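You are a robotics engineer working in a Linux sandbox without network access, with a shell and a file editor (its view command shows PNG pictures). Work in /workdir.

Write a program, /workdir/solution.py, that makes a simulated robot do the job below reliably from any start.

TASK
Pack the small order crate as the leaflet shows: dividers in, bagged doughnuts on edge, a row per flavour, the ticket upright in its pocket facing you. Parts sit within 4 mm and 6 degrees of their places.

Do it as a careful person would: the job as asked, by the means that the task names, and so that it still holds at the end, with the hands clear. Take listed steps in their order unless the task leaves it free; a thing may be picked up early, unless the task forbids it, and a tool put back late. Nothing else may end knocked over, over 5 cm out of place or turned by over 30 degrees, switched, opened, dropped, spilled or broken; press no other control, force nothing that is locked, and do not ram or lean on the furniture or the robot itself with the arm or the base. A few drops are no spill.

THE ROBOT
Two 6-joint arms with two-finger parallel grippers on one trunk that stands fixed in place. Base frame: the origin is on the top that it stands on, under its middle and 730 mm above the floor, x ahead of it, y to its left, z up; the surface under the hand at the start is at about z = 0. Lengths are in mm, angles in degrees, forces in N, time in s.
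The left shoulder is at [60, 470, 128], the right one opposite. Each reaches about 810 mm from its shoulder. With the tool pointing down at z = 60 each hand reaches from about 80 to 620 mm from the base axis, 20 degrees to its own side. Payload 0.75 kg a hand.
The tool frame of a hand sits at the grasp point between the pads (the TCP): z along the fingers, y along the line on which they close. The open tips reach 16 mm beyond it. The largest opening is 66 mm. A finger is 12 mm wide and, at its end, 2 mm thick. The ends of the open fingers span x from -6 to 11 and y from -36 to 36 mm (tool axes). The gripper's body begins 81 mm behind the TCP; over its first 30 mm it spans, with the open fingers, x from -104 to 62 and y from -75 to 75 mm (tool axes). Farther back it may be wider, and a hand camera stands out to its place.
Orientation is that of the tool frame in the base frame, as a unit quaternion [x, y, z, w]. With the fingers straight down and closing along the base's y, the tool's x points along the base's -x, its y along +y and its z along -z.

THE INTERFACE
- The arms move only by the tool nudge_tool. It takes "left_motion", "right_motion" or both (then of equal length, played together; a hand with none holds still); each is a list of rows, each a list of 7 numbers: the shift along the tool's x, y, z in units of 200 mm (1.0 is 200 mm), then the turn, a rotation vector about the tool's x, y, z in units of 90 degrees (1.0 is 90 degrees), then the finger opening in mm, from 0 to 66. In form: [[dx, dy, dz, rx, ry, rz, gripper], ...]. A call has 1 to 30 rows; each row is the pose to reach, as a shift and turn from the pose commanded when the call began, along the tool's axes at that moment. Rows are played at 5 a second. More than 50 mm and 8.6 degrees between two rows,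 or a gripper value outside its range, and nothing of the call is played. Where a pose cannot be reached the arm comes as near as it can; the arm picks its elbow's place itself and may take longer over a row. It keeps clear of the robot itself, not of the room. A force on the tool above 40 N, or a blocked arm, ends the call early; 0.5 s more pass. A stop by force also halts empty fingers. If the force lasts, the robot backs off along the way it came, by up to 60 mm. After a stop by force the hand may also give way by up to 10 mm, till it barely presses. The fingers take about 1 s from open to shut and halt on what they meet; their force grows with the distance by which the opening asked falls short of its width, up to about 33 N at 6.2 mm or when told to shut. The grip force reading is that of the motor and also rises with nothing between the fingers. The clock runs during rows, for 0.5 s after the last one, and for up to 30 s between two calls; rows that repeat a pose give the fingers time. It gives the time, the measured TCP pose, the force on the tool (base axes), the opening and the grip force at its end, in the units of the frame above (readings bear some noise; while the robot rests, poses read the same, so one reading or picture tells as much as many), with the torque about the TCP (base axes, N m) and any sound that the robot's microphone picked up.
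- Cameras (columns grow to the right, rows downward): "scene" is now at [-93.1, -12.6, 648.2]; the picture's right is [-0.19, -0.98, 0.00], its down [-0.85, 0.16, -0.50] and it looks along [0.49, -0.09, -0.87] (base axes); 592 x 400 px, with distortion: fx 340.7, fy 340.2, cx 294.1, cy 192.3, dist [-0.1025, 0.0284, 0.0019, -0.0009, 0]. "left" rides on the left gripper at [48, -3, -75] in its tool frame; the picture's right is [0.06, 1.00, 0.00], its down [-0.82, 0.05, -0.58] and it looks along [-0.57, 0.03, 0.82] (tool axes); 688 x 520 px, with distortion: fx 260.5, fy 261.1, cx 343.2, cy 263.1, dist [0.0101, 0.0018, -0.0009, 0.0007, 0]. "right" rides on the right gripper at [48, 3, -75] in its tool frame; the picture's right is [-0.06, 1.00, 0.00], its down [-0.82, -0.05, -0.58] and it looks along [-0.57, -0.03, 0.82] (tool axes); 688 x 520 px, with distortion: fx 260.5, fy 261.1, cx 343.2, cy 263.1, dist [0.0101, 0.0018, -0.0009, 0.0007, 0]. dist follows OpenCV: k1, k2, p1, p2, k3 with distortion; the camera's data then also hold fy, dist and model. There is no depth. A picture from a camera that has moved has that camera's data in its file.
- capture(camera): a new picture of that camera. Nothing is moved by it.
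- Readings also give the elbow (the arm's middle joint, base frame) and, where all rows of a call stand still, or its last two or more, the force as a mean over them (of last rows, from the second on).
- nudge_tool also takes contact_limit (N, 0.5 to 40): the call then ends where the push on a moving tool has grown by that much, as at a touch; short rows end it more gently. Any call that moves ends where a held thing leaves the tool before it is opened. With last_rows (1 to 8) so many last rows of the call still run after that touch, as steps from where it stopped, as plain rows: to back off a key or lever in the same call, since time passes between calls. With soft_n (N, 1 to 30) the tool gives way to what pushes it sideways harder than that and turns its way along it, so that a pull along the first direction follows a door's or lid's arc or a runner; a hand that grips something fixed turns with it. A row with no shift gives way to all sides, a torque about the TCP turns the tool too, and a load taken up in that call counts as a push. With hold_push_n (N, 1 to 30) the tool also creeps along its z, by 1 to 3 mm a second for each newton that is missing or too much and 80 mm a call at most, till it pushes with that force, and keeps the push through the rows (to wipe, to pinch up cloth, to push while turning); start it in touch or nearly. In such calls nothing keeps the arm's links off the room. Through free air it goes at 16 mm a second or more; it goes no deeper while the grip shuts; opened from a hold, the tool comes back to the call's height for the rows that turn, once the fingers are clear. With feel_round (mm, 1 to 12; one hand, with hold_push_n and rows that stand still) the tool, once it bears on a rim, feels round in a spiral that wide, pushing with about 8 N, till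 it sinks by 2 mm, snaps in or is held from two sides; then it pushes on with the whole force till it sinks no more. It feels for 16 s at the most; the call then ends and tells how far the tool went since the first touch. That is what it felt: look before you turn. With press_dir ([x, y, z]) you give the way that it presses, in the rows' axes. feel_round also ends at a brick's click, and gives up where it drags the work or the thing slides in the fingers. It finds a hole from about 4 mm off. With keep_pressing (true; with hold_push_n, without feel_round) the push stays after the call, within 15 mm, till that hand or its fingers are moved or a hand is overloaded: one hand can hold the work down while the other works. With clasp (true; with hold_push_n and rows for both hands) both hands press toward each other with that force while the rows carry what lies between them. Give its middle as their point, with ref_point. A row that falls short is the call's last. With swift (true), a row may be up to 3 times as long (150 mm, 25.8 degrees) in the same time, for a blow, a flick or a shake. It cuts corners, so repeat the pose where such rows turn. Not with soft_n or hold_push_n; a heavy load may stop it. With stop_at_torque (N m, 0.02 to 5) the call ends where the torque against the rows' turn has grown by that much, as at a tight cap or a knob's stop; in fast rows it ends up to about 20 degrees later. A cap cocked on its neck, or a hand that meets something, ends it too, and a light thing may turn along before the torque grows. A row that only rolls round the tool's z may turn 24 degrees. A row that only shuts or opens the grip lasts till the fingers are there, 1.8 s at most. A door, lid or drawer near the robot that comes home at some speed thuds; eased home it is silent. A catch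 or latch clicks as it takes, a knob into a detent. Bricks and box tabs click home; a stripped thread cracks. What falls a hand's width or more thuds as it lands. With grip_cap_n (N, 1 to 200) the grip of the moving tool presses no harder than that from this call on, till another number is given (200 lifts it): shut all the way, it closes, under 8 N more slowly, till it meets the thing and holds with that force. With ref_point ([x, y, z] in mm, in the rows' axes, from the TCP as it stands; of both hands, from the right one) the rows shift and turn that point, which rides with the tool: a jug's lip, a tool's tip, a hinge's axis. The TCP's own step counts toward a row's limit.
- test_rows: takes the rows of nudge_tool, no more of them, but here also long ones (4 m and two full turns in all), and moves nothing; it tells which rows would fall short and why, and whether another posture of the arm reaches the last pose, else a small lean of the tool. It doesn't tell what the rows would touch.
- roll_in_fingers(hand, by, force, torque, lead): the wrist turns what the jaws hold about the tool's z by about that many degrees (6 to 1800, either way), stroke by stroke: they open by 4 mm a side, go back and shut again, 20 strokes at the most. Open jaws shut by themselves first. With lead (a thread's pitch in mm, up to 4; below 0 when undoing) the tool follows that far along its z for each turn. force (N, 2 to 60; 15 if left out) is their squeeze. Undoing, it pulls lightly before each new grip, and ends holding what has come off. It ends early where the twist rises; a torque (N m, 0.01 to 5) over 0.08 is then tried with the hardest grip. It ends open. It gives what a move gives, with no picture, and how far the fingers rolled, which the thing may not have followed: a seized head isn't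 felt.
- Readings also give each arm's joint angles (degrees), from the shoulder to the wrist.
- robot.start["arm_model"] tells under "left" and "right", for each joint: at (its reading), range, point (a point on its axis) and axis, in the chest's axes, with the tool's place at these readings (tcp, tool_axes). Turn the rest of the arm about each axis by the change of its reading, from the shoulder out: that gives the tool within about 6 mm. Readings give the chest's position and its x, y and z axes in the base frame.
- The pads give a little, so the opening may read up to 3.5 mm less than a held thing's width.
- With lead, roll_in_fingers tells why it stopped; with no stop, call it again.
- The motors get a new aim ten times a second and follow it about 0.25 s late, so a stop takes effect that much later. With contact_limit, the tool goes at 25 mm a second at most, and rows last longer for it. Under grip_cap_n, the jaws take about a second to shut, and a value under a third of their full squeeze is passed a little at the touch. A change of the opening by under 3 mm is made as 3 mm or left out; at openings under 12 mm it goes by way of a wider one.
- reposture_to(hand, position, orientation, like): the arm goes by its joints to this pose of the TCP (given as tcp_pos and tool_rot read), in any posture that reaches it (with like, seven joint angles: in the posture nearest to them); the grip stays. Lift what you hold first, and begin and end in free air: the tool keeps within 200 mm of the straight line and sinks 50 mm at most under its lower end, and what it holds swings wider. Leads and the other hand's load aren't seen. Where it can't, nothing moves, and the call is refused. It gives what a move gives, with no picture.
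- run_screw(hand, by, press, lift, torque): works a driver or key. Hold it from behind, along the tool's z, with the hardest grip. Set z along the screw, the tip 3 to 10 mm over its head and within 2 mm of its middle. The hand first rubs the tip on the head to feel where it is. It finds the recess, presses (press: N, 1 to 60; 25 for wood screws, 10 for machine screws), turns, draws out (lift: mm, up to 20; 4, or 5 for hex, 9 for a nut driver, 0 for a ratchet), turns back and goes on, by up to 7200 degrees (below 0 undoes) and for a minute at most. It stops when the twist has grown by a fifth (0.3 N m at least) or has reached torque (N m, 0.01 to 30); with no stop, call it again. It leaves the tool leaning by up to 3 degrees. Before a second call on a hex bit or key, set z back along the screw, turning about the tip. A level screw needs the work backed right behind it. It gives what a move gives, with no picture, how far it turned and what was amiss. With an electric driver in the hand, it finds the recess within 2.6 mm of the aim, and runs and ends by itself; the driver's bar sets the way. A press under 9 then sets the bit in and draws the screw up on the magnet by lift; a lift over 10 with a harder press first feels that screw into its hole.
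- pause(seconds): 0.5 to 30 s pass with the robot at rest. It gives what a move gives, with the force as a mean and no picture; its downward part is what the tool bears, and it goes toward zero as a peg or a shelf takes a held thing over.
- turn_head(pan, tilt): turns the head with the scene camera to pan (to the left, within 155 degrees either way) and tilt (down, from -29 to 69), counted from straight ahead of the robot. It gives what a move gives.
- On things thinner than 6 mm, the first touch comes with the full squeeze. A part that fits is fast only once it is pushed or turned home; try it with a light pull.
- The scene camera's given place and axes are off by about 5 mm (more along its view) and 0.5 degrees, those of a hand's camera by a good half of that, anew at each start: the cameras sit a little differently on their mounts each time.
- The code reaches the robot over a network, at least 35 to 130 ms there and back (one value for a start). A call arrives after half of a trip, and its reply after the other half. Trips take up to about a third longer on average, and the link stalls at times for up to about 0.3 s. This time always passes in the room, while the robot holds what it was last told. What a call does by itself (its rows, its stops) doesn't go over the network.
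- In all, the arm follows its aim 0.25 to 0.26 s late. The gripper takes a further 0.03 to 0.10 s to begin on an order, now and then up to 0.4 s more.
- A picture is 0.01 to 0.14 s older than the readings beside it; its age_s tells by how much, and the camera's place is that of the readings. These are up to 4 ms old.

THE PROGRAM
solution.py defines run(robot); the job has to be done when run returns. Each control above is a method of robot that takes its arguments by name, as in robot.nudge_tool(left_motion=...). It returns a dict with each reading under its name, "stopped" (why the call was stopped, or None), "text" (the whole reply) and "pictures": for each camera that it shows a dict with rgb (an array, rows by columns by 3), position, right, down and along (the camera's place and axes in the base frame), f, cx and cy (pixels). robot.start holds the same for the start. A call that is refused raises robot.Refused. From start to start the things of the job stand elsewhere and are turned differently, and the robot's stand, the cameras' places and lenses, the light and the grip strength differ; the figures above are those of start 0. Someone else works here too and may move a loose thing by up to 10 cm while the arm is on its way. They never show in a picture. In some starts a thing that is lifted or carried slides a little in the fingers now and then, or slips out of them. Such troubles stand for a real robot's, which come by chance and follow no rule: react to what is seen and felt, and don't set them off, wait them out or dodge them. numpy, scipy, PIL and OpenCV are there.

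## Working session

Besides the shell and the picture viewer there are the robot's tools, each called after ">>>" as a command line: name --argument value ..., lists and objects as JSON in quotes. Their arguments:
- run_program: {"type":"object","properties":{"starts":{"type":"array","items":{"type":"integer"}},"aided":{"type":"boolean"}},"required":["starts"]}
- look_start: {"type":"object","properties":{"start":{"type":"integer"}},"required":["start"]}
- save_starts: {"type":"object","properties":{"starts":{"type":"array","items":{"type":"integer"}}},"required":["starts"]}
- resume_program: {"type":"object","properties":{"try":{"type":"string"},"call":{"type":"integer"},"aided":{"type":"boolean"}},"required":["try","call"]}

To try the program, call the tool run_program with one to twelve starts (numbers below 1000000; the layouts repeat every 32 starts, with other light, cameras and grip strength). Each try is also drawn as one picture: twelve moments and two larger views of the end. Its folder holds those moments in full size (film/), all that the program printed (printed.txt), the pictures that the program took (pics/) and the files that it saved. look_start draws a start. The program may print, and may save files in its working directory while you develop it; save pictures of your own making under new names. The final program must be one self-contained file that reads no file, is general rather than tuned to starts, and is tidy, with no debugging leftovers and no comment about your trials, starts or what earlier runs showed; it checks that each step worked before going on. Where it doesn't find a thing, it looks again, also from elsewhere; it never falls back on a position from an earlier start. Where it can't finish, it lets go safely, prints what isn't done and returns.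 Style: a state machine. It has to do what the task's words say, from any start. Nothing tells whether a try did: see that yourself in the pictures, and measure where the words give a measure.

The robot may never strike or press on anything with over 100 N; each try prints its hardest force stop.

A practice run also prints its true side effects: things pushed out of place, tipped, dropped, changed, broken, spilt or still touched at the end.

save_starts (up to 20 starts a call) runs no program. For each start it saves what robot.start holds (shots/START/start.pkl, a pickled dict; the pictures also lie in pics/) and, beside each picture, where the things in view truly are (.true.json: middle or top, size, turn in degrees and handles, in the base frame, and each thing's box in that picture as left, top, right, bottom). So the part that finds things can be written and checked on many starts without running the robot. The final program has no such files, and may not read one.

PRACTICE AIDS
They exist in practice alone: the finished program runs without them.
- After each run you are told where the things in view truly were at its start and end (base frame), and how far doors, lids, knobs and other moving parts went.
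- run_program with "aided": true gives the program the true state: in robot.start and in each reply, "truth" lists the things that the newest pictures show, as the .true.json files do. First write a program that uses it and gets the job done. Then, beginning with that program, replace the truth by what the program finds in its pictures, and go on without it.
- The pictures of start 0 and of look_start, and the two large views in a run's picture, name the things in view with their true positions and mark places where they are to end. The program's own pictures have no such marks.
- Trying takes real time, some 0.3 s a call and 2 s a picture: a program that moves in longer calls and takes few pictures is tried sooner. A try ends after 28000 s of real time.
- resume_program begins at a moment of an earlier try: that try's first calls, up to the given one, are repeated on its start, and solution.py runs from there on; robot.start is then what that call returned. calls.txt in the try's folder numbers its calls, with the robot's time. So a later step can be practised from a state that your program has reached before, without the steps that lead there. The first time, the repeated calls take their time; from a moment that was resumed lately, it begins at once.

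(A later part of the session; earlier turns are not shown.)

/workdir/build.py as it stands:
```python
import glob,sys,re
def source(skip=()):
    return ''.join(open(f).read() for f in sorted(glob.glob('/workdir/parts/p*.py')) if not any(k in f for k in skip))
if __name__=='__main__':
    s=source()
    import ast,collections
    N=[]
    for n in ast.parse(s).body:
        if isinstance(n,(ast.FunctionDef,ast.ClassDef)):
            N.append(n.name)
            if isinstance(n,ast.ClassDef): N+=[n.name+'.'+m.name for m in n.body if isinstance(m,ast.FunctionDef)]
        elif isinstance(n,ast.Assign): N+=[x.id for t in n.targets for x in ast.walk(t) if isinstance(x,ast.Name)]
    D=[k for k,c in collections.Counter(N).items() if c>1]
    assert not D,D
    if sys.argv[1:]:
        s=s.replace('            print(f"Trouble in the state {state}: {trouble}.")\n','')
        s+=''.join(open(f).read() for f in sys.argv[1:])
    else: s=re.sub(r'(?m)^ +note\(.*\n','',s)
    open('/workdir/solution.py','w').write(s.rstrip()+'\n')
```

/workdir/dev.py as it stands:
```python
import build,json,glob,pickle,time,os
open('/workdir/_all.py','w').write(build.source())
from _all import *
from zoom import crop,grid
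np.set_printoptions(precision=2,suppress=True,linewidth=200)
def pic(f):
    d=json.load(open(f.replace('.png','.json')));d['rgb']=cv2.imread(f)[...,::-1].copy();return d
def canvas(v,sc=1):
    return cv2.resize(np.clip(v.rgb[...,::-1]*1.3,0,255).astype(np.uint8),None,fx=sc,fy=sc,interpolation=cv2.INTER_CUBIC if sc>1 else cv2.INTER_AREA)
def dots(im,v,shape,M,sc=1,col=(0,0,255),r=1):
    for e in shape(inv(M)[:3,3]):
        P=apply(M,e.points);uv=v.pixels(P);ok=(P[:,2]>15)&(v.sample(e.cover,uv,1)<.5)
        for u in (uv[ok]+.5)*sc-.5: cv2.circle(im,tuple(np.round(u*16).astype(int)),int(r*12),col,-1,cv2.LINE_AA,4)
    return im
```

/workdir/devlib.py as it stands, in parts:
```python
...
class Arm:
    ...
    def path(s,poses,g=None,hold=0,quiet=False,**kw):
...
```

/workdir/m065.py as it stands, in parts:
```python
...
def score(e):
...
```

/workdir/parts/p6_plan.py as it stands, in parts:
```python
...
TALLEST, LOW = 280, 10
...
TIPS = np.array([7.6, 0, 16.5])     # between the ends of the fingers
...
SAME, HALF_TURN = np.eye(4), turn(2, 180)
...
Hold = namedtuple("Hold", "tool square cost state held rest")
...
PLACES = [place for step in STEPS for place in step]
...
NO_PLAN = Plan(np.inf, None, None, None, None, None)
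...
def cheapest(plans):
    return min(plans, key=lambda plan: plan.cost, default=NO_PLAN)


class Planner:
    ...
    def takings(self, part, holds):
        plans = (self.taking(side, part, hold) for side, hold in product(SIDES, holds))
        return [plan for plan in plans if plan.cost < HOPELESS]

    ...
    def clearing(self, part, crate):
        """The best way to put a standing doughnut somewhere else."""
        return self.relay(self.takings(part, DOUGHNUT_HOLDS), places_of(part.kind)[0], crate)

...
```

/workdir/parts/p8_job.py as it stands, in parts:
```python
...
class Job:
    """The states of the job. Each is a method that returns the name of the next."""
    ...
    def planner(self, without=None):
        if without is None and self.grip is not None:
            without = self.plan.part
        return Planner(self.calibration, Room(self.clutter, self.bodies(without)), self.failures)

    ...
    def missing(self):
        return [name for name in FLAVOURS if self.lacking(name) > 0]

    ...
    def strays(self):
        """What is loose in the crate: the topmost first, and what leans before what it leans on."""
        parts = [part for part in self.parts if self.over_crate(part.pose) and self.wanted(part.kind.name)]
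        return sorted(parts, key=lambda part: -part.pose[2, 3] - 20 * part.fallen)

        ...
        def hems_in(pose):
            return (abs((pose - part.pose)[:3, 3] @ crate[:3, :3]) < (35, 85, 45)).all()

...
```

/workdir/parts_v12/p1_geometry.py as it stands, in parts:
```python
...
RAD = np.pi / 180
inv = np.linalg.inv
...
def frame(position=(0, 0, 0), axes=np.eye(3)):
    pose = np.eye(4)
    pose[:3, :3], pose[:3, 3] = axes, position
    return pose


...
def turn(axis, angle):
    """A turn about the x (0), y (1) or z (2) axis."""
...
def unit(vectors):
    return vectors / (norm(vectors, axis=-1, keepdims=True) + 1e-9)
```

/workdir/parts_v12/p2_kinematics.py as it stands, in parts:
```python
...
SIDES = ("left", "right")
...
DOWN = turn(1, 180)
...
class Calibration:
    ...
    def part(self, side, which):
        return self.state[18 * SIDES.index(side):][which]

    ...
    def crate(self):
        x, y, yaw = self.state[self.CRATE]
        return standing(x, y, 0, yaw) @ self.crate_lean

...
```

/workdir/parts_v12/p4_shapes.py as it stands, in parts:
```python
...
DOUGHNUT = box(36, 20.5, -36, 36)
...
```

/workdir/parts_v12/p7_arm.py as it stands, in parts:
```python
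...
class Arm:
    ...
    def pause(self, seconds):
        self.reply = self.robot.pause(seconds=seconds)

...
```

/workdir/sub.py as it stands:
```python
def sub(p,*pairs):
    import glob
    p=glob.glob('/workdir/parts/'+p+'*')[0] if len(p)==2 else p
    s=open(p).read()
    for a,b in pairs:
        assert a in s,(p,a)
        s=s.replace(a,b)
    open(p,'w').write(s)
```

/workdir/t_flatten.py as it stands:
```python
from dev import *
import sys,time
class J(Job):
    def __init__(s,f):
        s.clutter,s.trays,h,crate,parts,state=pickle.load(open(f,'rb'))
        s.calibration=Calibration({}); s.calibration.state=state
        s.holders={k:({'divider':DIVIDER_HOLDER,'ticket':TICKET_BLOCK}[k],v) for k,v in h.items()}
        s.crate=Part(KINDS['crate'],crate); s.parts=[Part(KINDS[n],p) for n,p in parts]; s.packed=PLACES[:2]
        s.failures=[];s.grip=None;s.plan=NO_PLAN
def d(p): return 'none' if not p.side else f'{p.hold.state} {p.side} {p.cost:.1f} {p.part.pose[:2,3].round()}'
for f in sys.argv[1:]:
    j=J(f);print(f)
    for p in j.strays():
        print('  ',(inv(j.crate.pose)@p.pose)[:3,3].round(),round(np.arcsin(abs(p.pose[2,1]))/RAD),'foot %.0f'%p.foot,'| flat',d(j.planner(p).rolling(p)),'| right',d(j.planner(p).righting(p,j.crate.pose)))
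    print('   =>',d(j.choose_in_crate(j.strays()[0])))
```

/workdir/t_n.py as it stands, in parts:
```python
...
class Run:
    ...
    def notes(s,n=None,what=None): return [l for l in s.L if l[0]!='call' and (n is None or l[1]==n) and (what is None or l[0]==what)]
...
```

```bash
cd /workdir && cat > m079.py <<'EOF'
from m065 import score, np
E={
421:[(297,-65,-90),(351,18,-90),(236,19,-90),(293,19,89),(236,-62,90),(293,-64,-90),(350,-64,89),(235,-149,-90),(350,-148,89),(293,-147,89),(292,-106,-90),(294,-23,-90),(392,-65,-90)],
423:[(348,-75,-86),(282,6,94),(339,9,94),(396,12,94),(287,-78,94),(345,-75,-86),(401,-70,-86),(350,-156,-85),(407,-153,-86),(294,-162,93),(348,-116,-86),(342,-33,-86),(442,-67,-87)],
424:[(301,-72,-85),(289,12,95),(346,15,-85),(234,4,-86),(296,-74,95),(241,-78,-85),(354,-68,-85),(361,-151,96),(247,-159,95),(305,-154,95),(302,-113,-85),(293,-31,-85),(395,-63,-85)],
425:[(201,-122,-90),(199,-41,-89),(139,-38,90),(255,-40,90),(198,-123,89),(140,-123,-90),(254,-121,89),(254,-205,90),(140,-205,90),(197,-203,88),(197,-163,-90),(198,-81,-90),(295,-123,-90)],
426:[(299,-25,-90),(353,58,-90),(296,59,-89),(237,58,91),(239,-25,90),(296,-23,-89),(352,-25,-90),(239,-109,90),(353,-108,89),(296,-106,-90),(297,-66,90),(296,17,-90),(394,-24,-90)],
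427:[(335,-53,-89),(387,30,91),(330,29,-88),(274,28,91),(332,-54,-88),(276,-53,-88),(390,-51,91),(277,-138,-88),(392,-133,91),(334,-136,91),(334,-94,-89),(331,-12,-89),(430,-51,-89)],
428:[(299,-23,-86),(347,64,93),(290,60,94),(231,57,94),(352,-18,94),(238,-25,93),(295,-24,94),(244,-109,94),(358,-100,-86),(301,-107,94),(293,19,-86),(299,-64,-86),(394,-16,-86)],
429:[(371,-76,-90),(424,7,-90),(368,6,-90),(310,7,-90),(367,-77,-90),(311,-77,-90),(423,-78,-90),(365,-159,-90),(308,-161,90),(423,-159,-91),(367,-118,-90),(367,-35,-90),(465,-77,-89)],
430:[(252,-3,-90),(306,78,-91),(248,78,-90),(192,81,-90),(306,-5,89),(191,-4,-90),(248,-5,-90),(190,-87,-91),(248,-87,90),(305,-88,90),(249,-45,90),(250,38,-90),(347,-5,-91)],
431:[(331,-70,-90),(272,15,89),(386,12,-90),(328,13,-90),(269,-71,90),(325,-70,90),(385,-71,90),(271,-155,90),(328,-153,-90),(386,-152,90),(328,-112,-90),(329,-28,-90),(426,-71,-90)],
432:[(337,-29,-89),(391,54,91),(275,55,91),(332,56,-86),(335,-30,91),(278,-32,91),(392,-27,92),(279,-111,91),(393,-110,-89),(335,-111,-88),(333,12,-89),(335,-70,-89),(432,-27,-89)],
}
for s,e in E.items():
    d,t=score(e); print(s,'worst mm %.1f'%max(d),'worst deg',max(t),np.round(d,1))
EOF
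python m079.py | tail -11; for r in 062 065 069 079; do echo -n "$r: "; for d in runs/${r}_*; do echo -n "$(grep -c -E 'held thing|left the fingers' $d/printed.txt) "; done; echo; done; ls runs/079_start422 runs/079_start422/film; head -5 runs/079_start422/calls.txt | cut -c1-200
```

```text
421 worst mm 3.0 worst deg 1 [0.5 1.1 1.1 3.  1.1 1.1 1.8 0.5 1.1 1.6 0.7 0. ]
423 worst mm 2.4 worst deg 1 [2.4 1.5 0.6 1.4 0.5 1.3 2.1 1.1 0.6 0.9 0.9 1.6]
424 worst mm 2.3 worst deg 1 [2.1 1.1 1.5 2.3 0.8 0.7 1.1 1.4 1.  1.1 0.9 1. ]
425 worst mm 2.5 worst deg 2 [2.5 1.8 1.1 1.1 1.1 1.1 0.5 0.5 2.1 0.7 0.7 1.4]
426 worst mm 2.1 worst deg 1 [0.5 1.1 1.5 0.5 2.1 0.5 1.1 0.5 2.1 1.6 0.7 1. ]
427 worst mm 2.9 worst deg 1 [0.9 0.9 1.3 1.1 1.8 1.8 1.4 2.9 1.1 1.9 0.5 0.3]
428 worst mm 2.3 worst deg 1 [0.6 0.5 2.3 1.3 2.3 0.9 1.1 2.1 1.  0.9 0.9 0.4]
429 worst mm 3.2 worst deg 1 [0.5 1.1 0.5 1.1 1.1 2.5 2.5 3.2 1.5 0.7 0.7 1.4]
430 worst mm 2.1 worst deg 1 [2.1 2.1 1.1 2.1 1.1 2.1 1.8 1.1 2.1 0.7 1.6 2. ]
431 worst mm 2.5 worst deg 1 [2.5 1.8 0.5 1.8 2.5 1.1 2.1 0.5 1.8 0.7 1.6 1. ]
432 worst mm 2.4 worst deg 3 [2.2 2.1 2.1 1.8 2.4 1.8 2.3 1.5 1.  0.5 1.  0.3]
062: 0 2 3 0 1 1 2 0 3 3 0 0 
065: 1 1 1 1 2 0 0 0 0 3 0 0 
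069: 2 7 0 0 0 0 0 0 0 0 0 2 
079: 0 6 0 4 3 1 3 0 1 0 2 4 
runs/079_start422:
calls.txt
film
film.png
pics
printed.txt
solution.py

runs/079_start422/film:
00_0s.png
01_1573s.png
02_2744s.png
03_3057s.png
04_3230s.png
05_3460s.png
06_3744s.png
07_3752s.png
08_3879s.png
09_3888s.png
10_4018s.png
11_4143s.png
1 0.8 s reposture_to
2 4.0 s nudge_tool
3 4.8 s reposture_to
4 9.2 s nudge_tool
5 10.4 s turn_head
```

View /workdir/runs/079_start422/film.png

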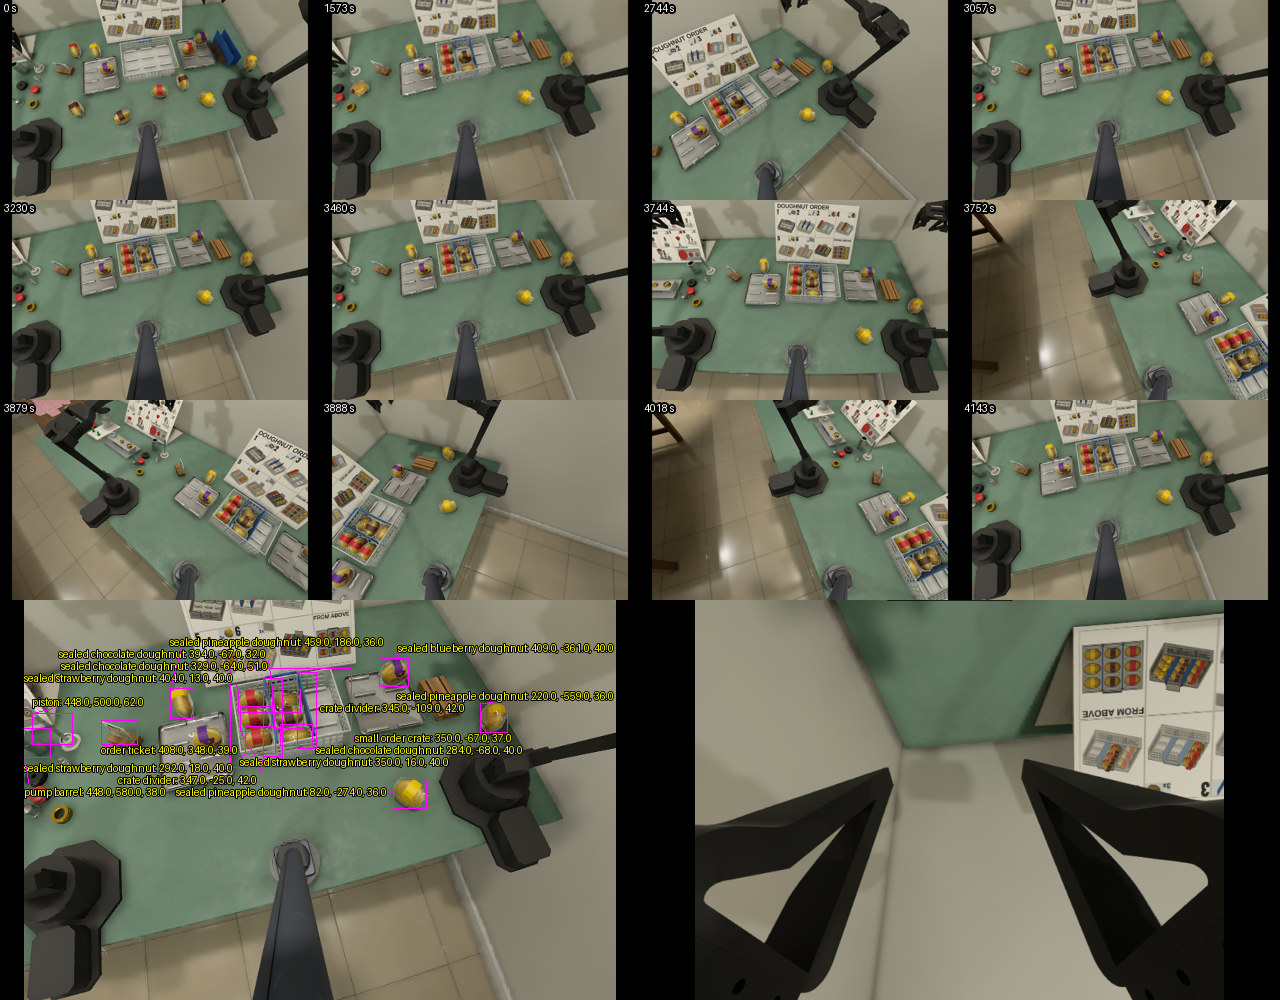

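```bash
cd /workdir && cat mg.py; awk '$4=="pause"{print}' runs/079_start422/calls.txt | head -20; ls runs/079_start422/pics | grep png | sed 's/.png//' | awk -F_ '{printf "%s%s ", $1, substr($2,1,1)}' | cut -c1-1100
```

```text
import sys,glob
from PIL import Image,ImageDraw
R=glob.glob('runs/'+sys.argv[1]+'*')[0]+'/pics/'
n=sys.argv[2:];C=3 if len(n)>4 else 2;w,h=(520,393) if C==3 else (688,520)
W=Image.new('RGB',(C*w,h*((len(n)+C-1)//C)))
for i,k in enumerate(n):
    f=glob.glob(R+'%03d_*.png'%int(k))[0];im=Image.open(f).convert('RGB');im.thumbnail((w,h));ImageDraw.Draw(im).text((4,4),f[len(R):],fill=(255,255,0))
    W.paste(im,((i%C)*w,(i//C)*h))
W.save('pics/a.png')
208 430.5 s pause
260 548.2 s pause
349 772.1 s pause
502 1147.7 s pause
587 1384.7 s pause
593 1399.9 s pause
719 1726.7 s pause
786 1915.7 s pause
927 2276.9 s pause
1107 2734.4 s pause
1223 3030.5 s pause
1283 3208.6 s pause
1366 3439.3 s pause
000l 000r 000s 007s 009s 011s 014r 016r 019r 024l 026l 029l 033r 037r 044r 051r 060r 067r 069r 072r 075r 082r 087r 092r 099r 1001s 1003l 1005l 1008l 1010l 1013l 1015l 1019r 101r 1021r 1024r 1026r 1029r 1031r 1036l 1038l 1040l 1043l 1045l 1047l 104r 1050l 1052l 1054l 1056l 1058l 1060l 1063l 1065l 1067l 1069l 1072l 1078l 107r 1083l 1089l 1100l 1103l 1112r 1114r 1117l 1119l 1122l 1128l 1133l 1139l 1149l 114r 1153l 1162r 1164r 1167l 1172s 1174s 1176s 1178s 1180s 1182s 1184s 1186l 1188l 1191l 1193l 1196l 1198l 1202r 1204r 1207r 1209r 120r 1212r 1214r 1218l 1220l 1222l 1225l 1228l 1230l 1232l 1235l 1255r 1258r 125r 1265r 1270r 1293s 1295s 1297s 1299s 1301s 1303s 1305s 1307l 1309l 1312l 1314l 1317l 1319l 1323r 1325r 1328r 132r 1330r 1333r 1335r 1338r 1340r 1342r 1344r 1351s 1353s 1355s 1357s 1359s 1361s 1363s 1365l 1367l 1370l 1372l 1375l 1377l 137l 1381r 1383r 1386r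 1388r 1391r 1393r 1396r 1398r 1400r 1402r 1404r 1406r 1408r 140l 1410r 1412r 1415l 1418l 1420l 1423r 1425r 1427r 1429r 1435s 1437s 1439s 1441s 1443s 1445s 1447s 1449l 1451l 1454l 1456l 1459l 1461l 1465r 1467r 1470r 1472r 1475r 
```

```bash
cd /workdir && cat > capmap.py <<'EOF'
import sys,glob,os
d=glob.glob('runs/'+sys.argv[1]+'*')[0]; a,b=map(int,sys.argv[2:4])
fs=[os.path.basename(f)[:-4] for f in sorted(glob.glob(d+'/pics/*.png'),key=lambda f:int(os.path.basename(f).split('_')[0])) if not os.path.basename(f).startswith('000')]
k=0
for l in open(d+'/calls.txt'):
    w=l.split()
    if len(w)<4: continue
    n=int(w[0])
    if w[3]=='capture':
        if a<=n<=b: print(f'{n}:{fs[k].split("_")[0]}{fs[k].split("_")[1][0]}',end=' ')
        k+=1
    elif w[3]=='pause' and a<=n<=b: print(f'\n[{n} pause]',end=' ')
EOF
python capmap.py 079_start422 185 600
```

```text
185:215r 191:222r 193:224r 196:227r 202:234r 
[208 pause] 213:246s 215:248s 217:250s 219:253r 221:255r 223:257r 225:259r 228:263r 
[260 pause] 265:302s 267:304s 269:306s 271:309r 273:311r 275:313r 277:315r 279:317r 281:319r 284:323l 286:325l 288:327l 291:330r 293:332r 295:334r 297:336r 299:339r 301:341r 303:343r 305:345r 307:347r 310:350r 316:357r 320:361r 327:368r 333:374r 335:376r 343:385r 345:387r 347:389r 
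[349 pause] 353:396s 355:398s 357:400s 359:402s 361:404s 363:406s 365:408s 367:410l 369:412l 372:415l 374:417l 377:420l 379:422l 383:427r 385:429r 388:432r 390:434r 393:437r 395:439r 398:443r 400:445r 402:447r 404:449r 406:451r 408:453r 411:456l 413:458l 415:461l 418:464l 420:466l 422:468l 425:471r 427:473r 429:475r 431:477r 434:480r 454:501r 456:503r 458:505r 460:508r 463:511r 469:517r 473:521r 478:526r 484:532r 488:536l 491:539l 497:546l 
[502 pause] 506:555s 508:557s 510:559s 513:562l 515:564l 517:566l 520:569l 522:571l 524:574l 527:577l 529:579l 531:581l 534:584l 536:586l 538:588l 541:591r 543:593r 545:595r 549:600l 561:612l 563:614l 565:616l 567:618l 570:621l 
[587 pause] 
[593 pause] 597:649s 599:651s 
```

```bash
cd /workdir && python mg.py 079_start422 215 255 263 311 350 387
```

```text
(no output)
```

View /workdir/pics/a.png

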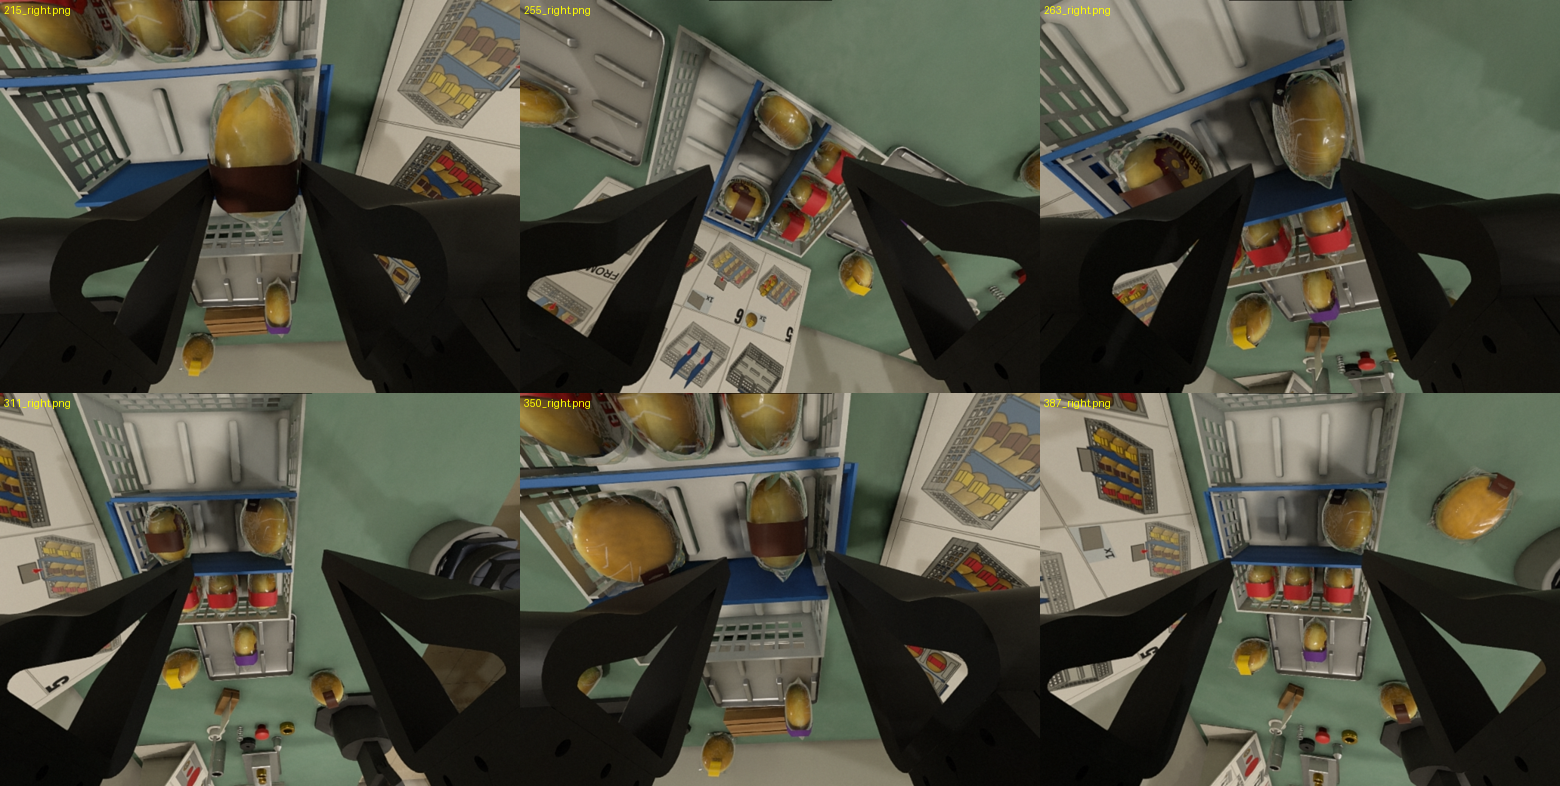

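```bash
cd /workdir
sed -n 1,75p x_dev.py | cut -c1-240; grep -n -E "^(CRATE|WALL|CRATE_PIECES|SLOT_X)|^CRATE," parts/*.py | cut -c1-200; grep -n -A12 "^def settled" parts/*.py | cut -c1-200
```

```text
# ---- development harness: logs against the truth when it is there
import pickle, time, traceback
np.set_printoptions(precision=1, suppress=True, linewidth=200)
LOG = []
class Spy:
    def __init__(s, robot): s._r, s.start, s.Refused, s.n, s.pics, s.truth, s.t = robot, robot.start, robot.Refused, 0, 0, robot.start.get("truth"), 0
    def __getattr__(s, name):
        def call(**kw):
            r = getattr(s._r, name)(**kw); s.n += 1
            s.truth = r.get("truth", s.truth); s.t = r.get("time_s", s.t)
            odd = {k: v for k, v in r.items() if v and k not in s.start and k not in ("truth", "pictures", "text") and "allow a turn" not in k and "mean force" not in k and "so far" not in k}
            if odd: say("  reply", name, odd)
            LOG.append(("call", s.n, name, {k: v for k, v in kw.items() if "motion" not in k}, {k: v for k, v in r.items() if k not in ("pictures", "text")}))
            return r
        return call
LINES = []
def say(*a): LINES.append(" ".join(str(x) for x in a))
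def true_pose(t):
    n = t["name"]
    if "order crate" in n: return standing(*t["centre"][:2], 0, t["yaw"]) @ shift(y=-3.5)
    return standing(*t["centre"], t["yaw"] + 90 * n.endswith("divider"))
def versus(job, name, pose):
    T = [t for t in job.robot.truth or [] if name + " doughnut" in t["name"] or t["name"].endswith(name)]
    if not T: return ""
    t = min(T, key=lambda t: norm(true_pose(t)[:3, 3] - pose[:3, 3])); P = true_pose(t)
    if abs(wrap(yaw_of(P) - yaw_of(pose))) > 90: P = P @ HALF_TURN
    return "true-err %s tilt %s" % (between(P, pose)[[0, 1, 2, 5]], t["tilt"])
def rel(job, name, pose, crate):
    T = [t for t in job.robot.truth or [] if "order crate" in t["name"]]
    return versus(job, name, true_pose(T[0]) @ (HALF_TURN if abs(wrap(T[0]["yaw"] - yaw_of(crate))) > 90 else SAME) @ inv(crate) @ pose) if T else ""
def lying(job, name, pose):
    T = [t for t in job.robot.truth or [] if name + " doughnut" in t["name"]]
    if not T: return ""
    t = min(T, key=lambda t: norm(t["centre"] - pose[:3, 3])); return "TRUE %s tilt %s yaw %s" % (np.array(t["centre"]), t["tilt"], t["yaw"])
def note(job, what, view, value, guess=None, *more):
    tag = "[%d] %s" % (job.robot.n, what)
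    if view is not None: LOG.append((what, job.robot.n, view.camera, view.pose, view.doubt, value and tuple(value), guess, more[0].kind.name if what == "check" else job.plan.part and job.plan.part.kind.name))
    if what == "fingers": say(tag, "%.2f" % value.share)
    elif what == "crate": say(tag, view.camera, "%.2f" % value.share, between(guess, value.pose))
    elif what == "part": say(tag, "%.2f" % value.share, "score %.2f" % value.score, between(guess, value.pose), versus(job, job.plan.part.kind.name, value.pose))
    elif what == "held": say(tag, "%.2f" % value.share, between(guess, value.pose)[[0, 2, 4]], "slid %+.1f" % (more[1].score - more[0].score), between(guess, more[1].pose)[[0, 2, 4]], rel(job, job.plan.part.kind.name, job.arm.tool @ inv(job
    elif what == "check": say(tag, more[0].name, "%.2f score %.2f" % (value.share, value.score), between(guess, value.pose)[[0, 1, 5]], rel(job, more[0].kind.name, guess, job.crate.pose))
    elif what == "plan":
        if value.side: T = value.hold.tool; say(tag, value.part.kind.name, value.part.pose[:2, 3], value.side, "lean %.0f" % np.degrees(np.arctan2(-T[2, 0], -T[2, 2])), value.hold.square, value.hold.state, "rest %d" % value.hold.rest[2, 2],
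    elif what in ("entered", "seated"): say(tag, value, change_of(inv(job.seat) @ job.arm.tool @ inv(job.grip)), "w", job.arm.width)
    elif what == "reference": pass
    elif what == "shown": LOG.append(("shown2", job.robot.n, "scene", view.pose, view.doubt, None, more[0], job.grip)); say(tag, "%.2f" % value.share, between(guess, value.pose)[[0, 2, 4]], "was", rel(job, "ticket", guess, job.crate.pose), 
    elif what == "examine":
        views, flavour, near, known, f = value
        LOG.append(("examine", job.robot.n, [(v.pose, v.doubt) for v in views], flavour, near, known, tuple(f)))
        say(tag, flavour, near[:2], "score %.2f share %.2f" % (f.score, f.share), f.pose is not None and (f.pose[:3, 3], f.pose[2, :3] * 100, lying(job, flavour, f.pose)))
    elif what == "scoop": say(tag, value)
    elif what == "map": say(tag, "suspects", [s[:2] for s in job.suspects], "trays", [t[:2, 3] for t in job.trays], *("\n      %s %s %s" % (p.kind.name, p.pose[:2, 3], versus(job, p.kind.name, p.pose)) for p in job.parts))
    elif what == "carried": say(tag, versus(job, job.plan.part.kind.name, job.arm.tool @ inv(job.grip)))
    elif what == "TROUBLE":
        say(tag, value); print(tag, value[:100]); job.total = getattr(job, "total", 0) + 1
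        if job.total > 24 or job.troubles > 10: raise SystemError("dev limit")
    else: say(tag, value)
def verdict(truth):
    C = [true_pose(t) for t in truth if "order crate" in t["name"]]
    if not C: return "no crate"
    out = []
    for place in PLACES:
        T = [t for t in truth if place.kind.name + " doughnut" in t["name"] or t["name"].endswith(place.kind.name)]
        if not T: out.append("-"); continue
        t = min(T, key=lambda t: gap(true_pose(t), C[0] @ place.pose)); d = inv(C[0] @ place.pose) @ true_pose(t)
        out.append("%.1f/%.0f" % (norm(d[:3, 3]), max(abs(wrap(yaw_of(d), 360 if place.kind.name == "ticket" else 180)), t["tilt"])))
    return " ".join(out)
_run = run
def run(robot):
    t0 = time.process_time(); spy = Spy(robot)
    try: _run(spy)
    except Exception: say(traceback.format_exc()[-700:]); print(traceback.format_exc()[-(40 if "dev limit" in traceback.format_exc() else 400):])
    open("notes.txt", "w").write("\n".join(LINES) + "\n"); pickle.dump(LOG, open("log.pkl", "wb"))
    if spy.truth: print(verdict(spy.truth))
parts/p4_shapes.py:4:CRATE = np.array([125.0, 96.5, 69.0])     # half length, half width, height
parts/p4_shapes.py:5:WALL, SLOT_X = 3.0, 41.5
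parts/p4_shapes.py:17:CRATE_PIECES = [box(*CRATE[:2], 0, WALL), *(box(*(abs(way) * half + abs(out) * WALL / 2)[:2], 0, CRATE[2]) + out * (far - WALL / 2)
parts/p4_shapes.py:48:CRATE_RIM, CRATE_FEET, CRATE_DETAIL, CRATE_FACES = crate_edges()
parts/p6_plan.py:241:CRATE_HOLDS = [*holds_at((0, -95, 45), (0, 15, -15), turns=(SAME,), spins=(SAME, HALF_TURN)),
parts/p5_search.py:230:def settled(pose):
parts/p5_search.py-231-    """The pose of a doughnut, made level if it nearly rests on one of its flat sides."""
parts/p5_search.py-232-    lie = max(STABLE_LIES, key=lambda lie: lie[2, :3] @ pose[2, :3])
parts/p5_search.py-233-    if lie[2, :3] @ pose[2, :3] < np.cos(13 * RAD):
parts/p5_search.py-234-        return pose
parts/p5_search.py-235-    lowest = -apply(lie, DOUGHNUT)[:, 2].min()
parts/p5_search.py-236-    return levelled(pose, shift(z=max(pose[2, 3], lowest)) @ lie)
parts/p5_search.py-237-
parts/p5_search.py-238-
parts/p5_search.py-239-def find_dividers(view, count):
parts/p5_search.py-240-    """The fits of a group of one or two dividers that stand side by side."""
parts/p5_search.py-241-    seeds = seeds_at(blobs(view, "blue", 55, 100)[:5], 46, 15)
parts/p5_search.py-242-    return search(view, LOOKS["divider pair" if count == 2 else "divider"], seeds, on_table(22, 10), 0.15, 60)
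```

```bash
cd /workdir && grep -n -B3 -A16 "^def finger_shape" parts/p4_shapes.py | cut -c1-220; sed -n 17,21p parts/p4_shapes.py | cut -c1-220
```

```text
69-                   [(9.44, 3.2, 13.24), (18.61, 24.07, -33.41), Y]])
70-
71-
72:def finger_shape(opening):
73-    finger = FINGER + np.array([1, 1, 0])[:, None] * Y * opening / 2
74-    edges = lines(np.r_[finger, finger * [1, -1, 1]], "bright", "nothing", 2.0)
75-    return lambda eye: [edges]
76-
77-
78-# A part's origin is its middle; x runs along it, y through its faces and z up.
79-FLAVOURS = ("strawberry", "chocolate", "pineapple", "blueberry")
80-DOUGHNUT = box(36, 20.5, -36, 36)
81-DOUGHNUT_PIECES = [box(36, 20.5, -22, 22), box(36, 11, -36, 36)]    # the bag narrows toward its top and its foot
82-BUN = np.array([(radius * np.cos(angle), side * y, radius * np.sin(angle))
83-                for radius, y in ((34.0, 4), (31.5, 11), (25, 16), (15, 18.5)) for side in (-1, 1)
84-                for angle in np.arange(0, 360, 10) * RAD])
85-BAND_HALF_WIDTH = 10.5
86-BAND_WING = np.array([(0, 20.0, 20.0), (0, 19.0, 25.0), (0, 16.5, 30.7), (0, 12.0, 35.0)])
87-BAND_FOLD = np.r_[BAND_WING, BAND_WING[::-1] * [1, -1, 1]]
88-BAND_NORMALS = unit(np.cross(X, BAND_FOLD[:-1] - BAND_FOLD[1:]))
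CRATE_PIECES = [box(*CRATE[:2], 0, WALL), *(box(*(abs(way) * half + abs(out) * WALL / 2)[:2], 0, CRATE[2]) + out * (far - WALL / 2)
                                            for out, way, far, half in crate_walls()), box(40, 3, 40, 73) + 100 * Y]


def crate_edges():
```

```bash
cd /workdir && export OMP_NUM_THREADS=1 OPENBLAS_NUM_THREADS=1 && PYTHONPATH=. python - <<'EOF'
from sub import sub
sub('p6',
('''    """The end of its lane, -1 or 1, on whose wall a doughnut leans a little; else 0."""''','''    """The end of its lane, -1 or 1, on whose wall a doughnut leans with a gap behind its narrow edge; else 0."""'''),
('abs(local[1, 1]) < np.cos(25 * RAD)','abs(local.diagonal()).min() < np.cos(25 * RAD)'),
('''    def freeing(self, part):''','''    def treading(self, part):
        """The best way to press on the lower end of a doughnut that leans, so that it rears up."""
        normal, holds = part.pose[:3, 1] * np.sign(part.pose[2, 1]), []
        if not 0.3 < normal[2] < 0.8 or part.foot > LOW + 5:
            return NO_PLAN
        spot = part.pose[:3, 3] + DOUGHNUT[-1, 1] * normal - 25 * unit(Z - normal[2] * normal)
        tips = frame(spot + 12 * Z) @ turn(2, np.arctan2(normal[1], normal[0]) / RAD)
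        for lean, spin in product((15, 25), (0, 180)):
            tool = inv(part.pose) @ tips @ turn(1, lean) @ turn(2, spin) @ DOWN @ frame(-TIPS)
            holds.append(Hold(tool, False, 5, "drag", tool, SAME))
        return cheapest(self.takings(part, holds))._replace(goal=frame(4 * tips[:3, 0]) @ part.pose)

    def freeing(self, part):'''))
sub('p8',
('''            plans += [self.planner(other).clearing(other, crate) for other in self.parts if not other.fallen and hems_in(other.pose)]
''','''            for other in (other for other in self.parts if hems_in(other.pose)):
                plans.append(self.planner(other).treading(other) if other.fallen else self.planner(other).clearing(other, crate))
'''))
EOF
sed -i 's/rolling/treading/' t_flatten.py; python t_flatten.py runs/076_start401/world{103,201}.pkl
cat > x_resume.py <<'EOF'
# ---- resume with some places packed; ends when nothing is loose in the crate
_init, _choose = Job.__init__, Job.choose
def init(self, robot):
    robot.start = dict(robot.pause(seconds=0.5), pictures={c: robot.capture(camera=c)['pictures'][c] for c in SIDES})
    _init(self, robot); self.packed, self.disturbed = [PLACES[k] for k in PACKED], True
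def choose(self):
    if getattr(self, "total", 0) >= LIMIT or self.robot.n > CALLS: return "report"
    if self.strays() and self.grip is None:
        self.seen = True
        pickle.dump((self.clutter, self.trays, {k: v[1] for k, v in self.holders.items()}, self.crate.pose, [(p.kind.name, p.pose) for p in self.parts], self.calibration.state), open("world%d.pkl" % self.robot.n, "wb"))
    elif getattr(self, "seen", 0) and self.grip is None and not self.missing(): return "report"
    return _choose(self)
Job.__init__, Job.choose = init, choose
EOF
echo "PACKED, LIMIT, CALLS = (0,1,2,3,4,7), 4, 200" > x_422.py; echo "PACKED, LIMIT, CALLS = (0,1,2,3), 5, 260" > x_401.py
cat > nn.sh <<'EOF'
d=$(ls -d runs/* | tail -1); echo $d; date
grep -E "\] pry|TROUBLE|\] grasp |\] plan |\] scoop|\] examine|\] tread" $d/notes.txt | sed -E 's/score.*share [0-9.]+ //; s/array//g' | cut -c1-170 | head -${1:-30}
EOF
python build.py x_dev.py x_resume.py x_422.py
```

```text
runs/076_start401/world103.pkl
   [-80. -62.  41.] 38 foot 7 | flat none | right grasp left 28.6 [178.  41.]
   [-82.  -9.  36.] 49 foot 4 | flat drag left 5.2 [231.  41.] | right none
   => drag left 5.2 [231.  41.]
runs/076_start401/world201.pkl
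   [-81. -61.  41.] 38 foot 7 | flat none | right grasp left 28.6 [180.  44.]
   [-80.  -9.  36.] 49 foot 4 | flat drag left 5.2 [231.  41.] | right none
   => drag left 5.2 [231.  41.]
```

>>> resume_program --try "079_start422" --call 211 --aided true

```text
start 422: the program ran to its end; ended at 980 s after 202 calls; force stops 0; side effects: none; picture: runs/080_start422/film.png
truly, at the start (base frame, mm): small order crate middle [349.0, -67.0, 37.0], turned -92.0 degrees; sealed strawberry doughnut middle [163.0, -80.0, 36.0], turned -99.0 degrees; sealed strawberry doughnut middle [493.0, 291.0, 36.0], turned -174.0 degrees; sealed strawberry doughnut middle [355.0, -275.0, 40.0], turned -92.0 degrees; sealed chocolate doughnut middle [164.0, 285.0, 36.0], turned -159.0 degrees; sealed chocolate doughnut middle [85.0, 94.0, 36.0], turned 105.0 degrees; sealed chocolate doughnut middle [187.0, -193.0, 36.0], turned 5.0 degrees; sealed pineapple doughnut middle [459.0, 186.0, 36.0], turned -175.0 degrees; sealed pineapple doughnut middle [82.0, -274.0, 36.0], turned -146.0 degrees; sealed pineapple doughnut middle [220.0, -559.0, 36.0], turned -18.0 degrees; crate divider middle [322.0, -447.0, 46.0], turned -88.0 degrees; crate divider middle [324.0, -487.0, 46.0], turned -88.0 degrees; order ticket middle [395.0, 352.0, 39.0], turned -115.0 degrees; piston middle [448.0, 500.0, 62.0], turned -90.0 degrees; return spring middle [378.0, 500.0, 15.0], turned -90.0 degrees; plunger knob middle [316.0, 500.0, 15.0], turned -90.0 degrees
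truly, at the end (base frame, mm): small order crate middle [349.0, -68.0, 37.0], turned -91.0 degrees; sealed strawberry doughnut middle [403.0, 13.0, 40.0], turned -91.0 degrees; sealed strawberry doughnut middle [349.0, 16.0, 40.0], turned -91.0 degrees; sealed strawberry doughnut middle [291.0, 18.0, 40.0], turned 88.0 degrees; sealed chocolate doughnut middle [152.0, 353.0, 21.0], turned -148.0 degrees; sealed chocolate doughnut middle [285.0, -66.0, 40.0], turned -1.0 degrees; sealed chocolate doughnut middle [197.0, -96.0, 36.0], turned -92.0 degrees; sealed pineapple doughnut middle [459.0, 186.0, 36.0], turned -175.0 degrees; sealed pineapple doughnut middle [82.0, -274.0, 36.0], turned -146.0 degrees; sealed pineapple doughnut middle [220.0, -559.0, 36.0], turned -18.0 degrees; crate divider middle [345.0, -109.0, 42.0], turned -91.0 degrees; crate divider middle [346.0, -26.0, 42.0], turned -92.0 degrees; order ticket middle [395.0, 352.0, 39.0], turned -115.0 degrees; nozzle nut middle [243.0, 505.0, 8.0], turned -90.0 degrees; plunger knob middle [316.0, 500.0, 15.0], turned -90.0 degrees; filling nozzle middle [273.0, 580.0, 42.0], turned -90.0 degrees
[128] TROUBLE approach: the chocolate is not where it was
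[184] TROUBLE lift: the left arm was stopped (stopped: stopped in row 5 (left hand): the held thing left the tool;
Not done: the near chocolate doughnut, the middle chocolate doughnut, the far chocolate doughnut, the near pineapple doughnut, the middle pineapple doughnut, the far pineapple doughnut, the ticket.
0.9/1 0.9/0 2.3/1 2.4/0 1.6/0 3.7/90 60.5/90 117.5/90 239.7/55 289.5/55 341.6/55 426.4/24
cpu 113
```

```bash
cd /workdir && sh nn.sh
```

```text
runs/080_start422
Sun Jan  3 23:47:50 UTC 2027
[33] examine chocolate [ 301.  -451.2] (([ 348.9, -463.8,   12.9]), ([  0.8, -14.3, -99. ]), 'TRUE [404. -66.  40.] tilt 0 yaw -92.0')
[39] examine chocolate [285.4 -66.4] (([272.4, -62.7,  37.8]), ([  1.6,   8.6, -99.6]), 'TRUE [280. -67.  42.] tilt 90 yaw -13.0')
[46] examine chocolate [369.4 338.2] (([384.6, 346.5,  15.8]), ([76.3, 64.4,  6.1]), 'TRUE [164. 285.  36.] tilt 0 yaw -159.0')
[53] examine chocolate [ 551.7 -272.7] (([ 537.6, -251.8,   53.2]), ([-67.9, -10.4, -72.7]), 'TRUE [404. -66.  40.] tilt 0 yaw -92.0')
[60] examine chocolate [229.  482.7] (([251.1, 503.6,   9.4]), ([-98.2,  18.7,  -0.4]), 'TRUE [164. 285.  36.] tilt 0 yaw -159.0')
[66] plan chocolate [401. -67.] right lean 0 True grasp rest 1 cost 0.0 the near chocolate doughnut true-err [ 1.1 -3.  -0.8  0.3] tilt 0
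[76] grasp 40.6
[126] plan chocolate [130.4 -99.9] right lean 0 True grasp rest 1 cost 0.0 the middle chocolate doughnut true-err [ -6.2  66.4   0.  -87.6] tilt 90
[128] TROUBLE approach: the chocolate is not where it was
[143] examine chocolate [193.2 -99.5] (([193.9, -95.6,  34.9]), ([ -0.7,  -8.3, -99.7]), 'TRUE [197. -96.  36.] tilt 90 yaw -92.0')
[149] examine chocolate [285.5 -71.5] (([275.3, -64.6,  34.6]), ([ -0.4, -20.5, -97.9]), 'TRUE [285. -66.  40.] tilt 90 yaw -1.0')
[157] examine chocolate [130.4 -99.9] (([ 193.9, -114.8,   64.3]), ([-69. ,  19.9, -69.6]), 'TRUE [197. -96.  36.] tilt 90 yaw -92.0')
[164] examine chocolate [ 300.9 -450.6] (([ 353.3, -477.3,   17.6]), ([ 17.6,  62.2, -76.3]), 'TRUE [197. -96.  36.] tilt 90 yaw -92.0')
[170] examine chocolate [ 564.5 -164.2] (([ 528. , -251.5,   59.8]), ([  1.5,  13.1, -99.1]), 'TRUE [285. -66.  40.] tilt 90 yaw -1.0')
[170] plan chocolate [159.8 286.6] left lean -12 True grasp rest 1 cost 0.2 the near chocolate doughnut true-err [-3.4  3.   0.   9.2] tilt 0
[181] grasp 40.8
[184] TROUBLE lift: the left arm was stopped (stopped: stopped in row 5 (left hand): the held thing left the tool; the commanded pose is now the measured one)
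[202] examine chocolate [141.8 342. ] (([147.8, 352. ,  17.3]), ([ 4.6, 99.8,  3.9]), 'TRUE [152. 353.  21.] tilt 90 yaw -148.0')
```

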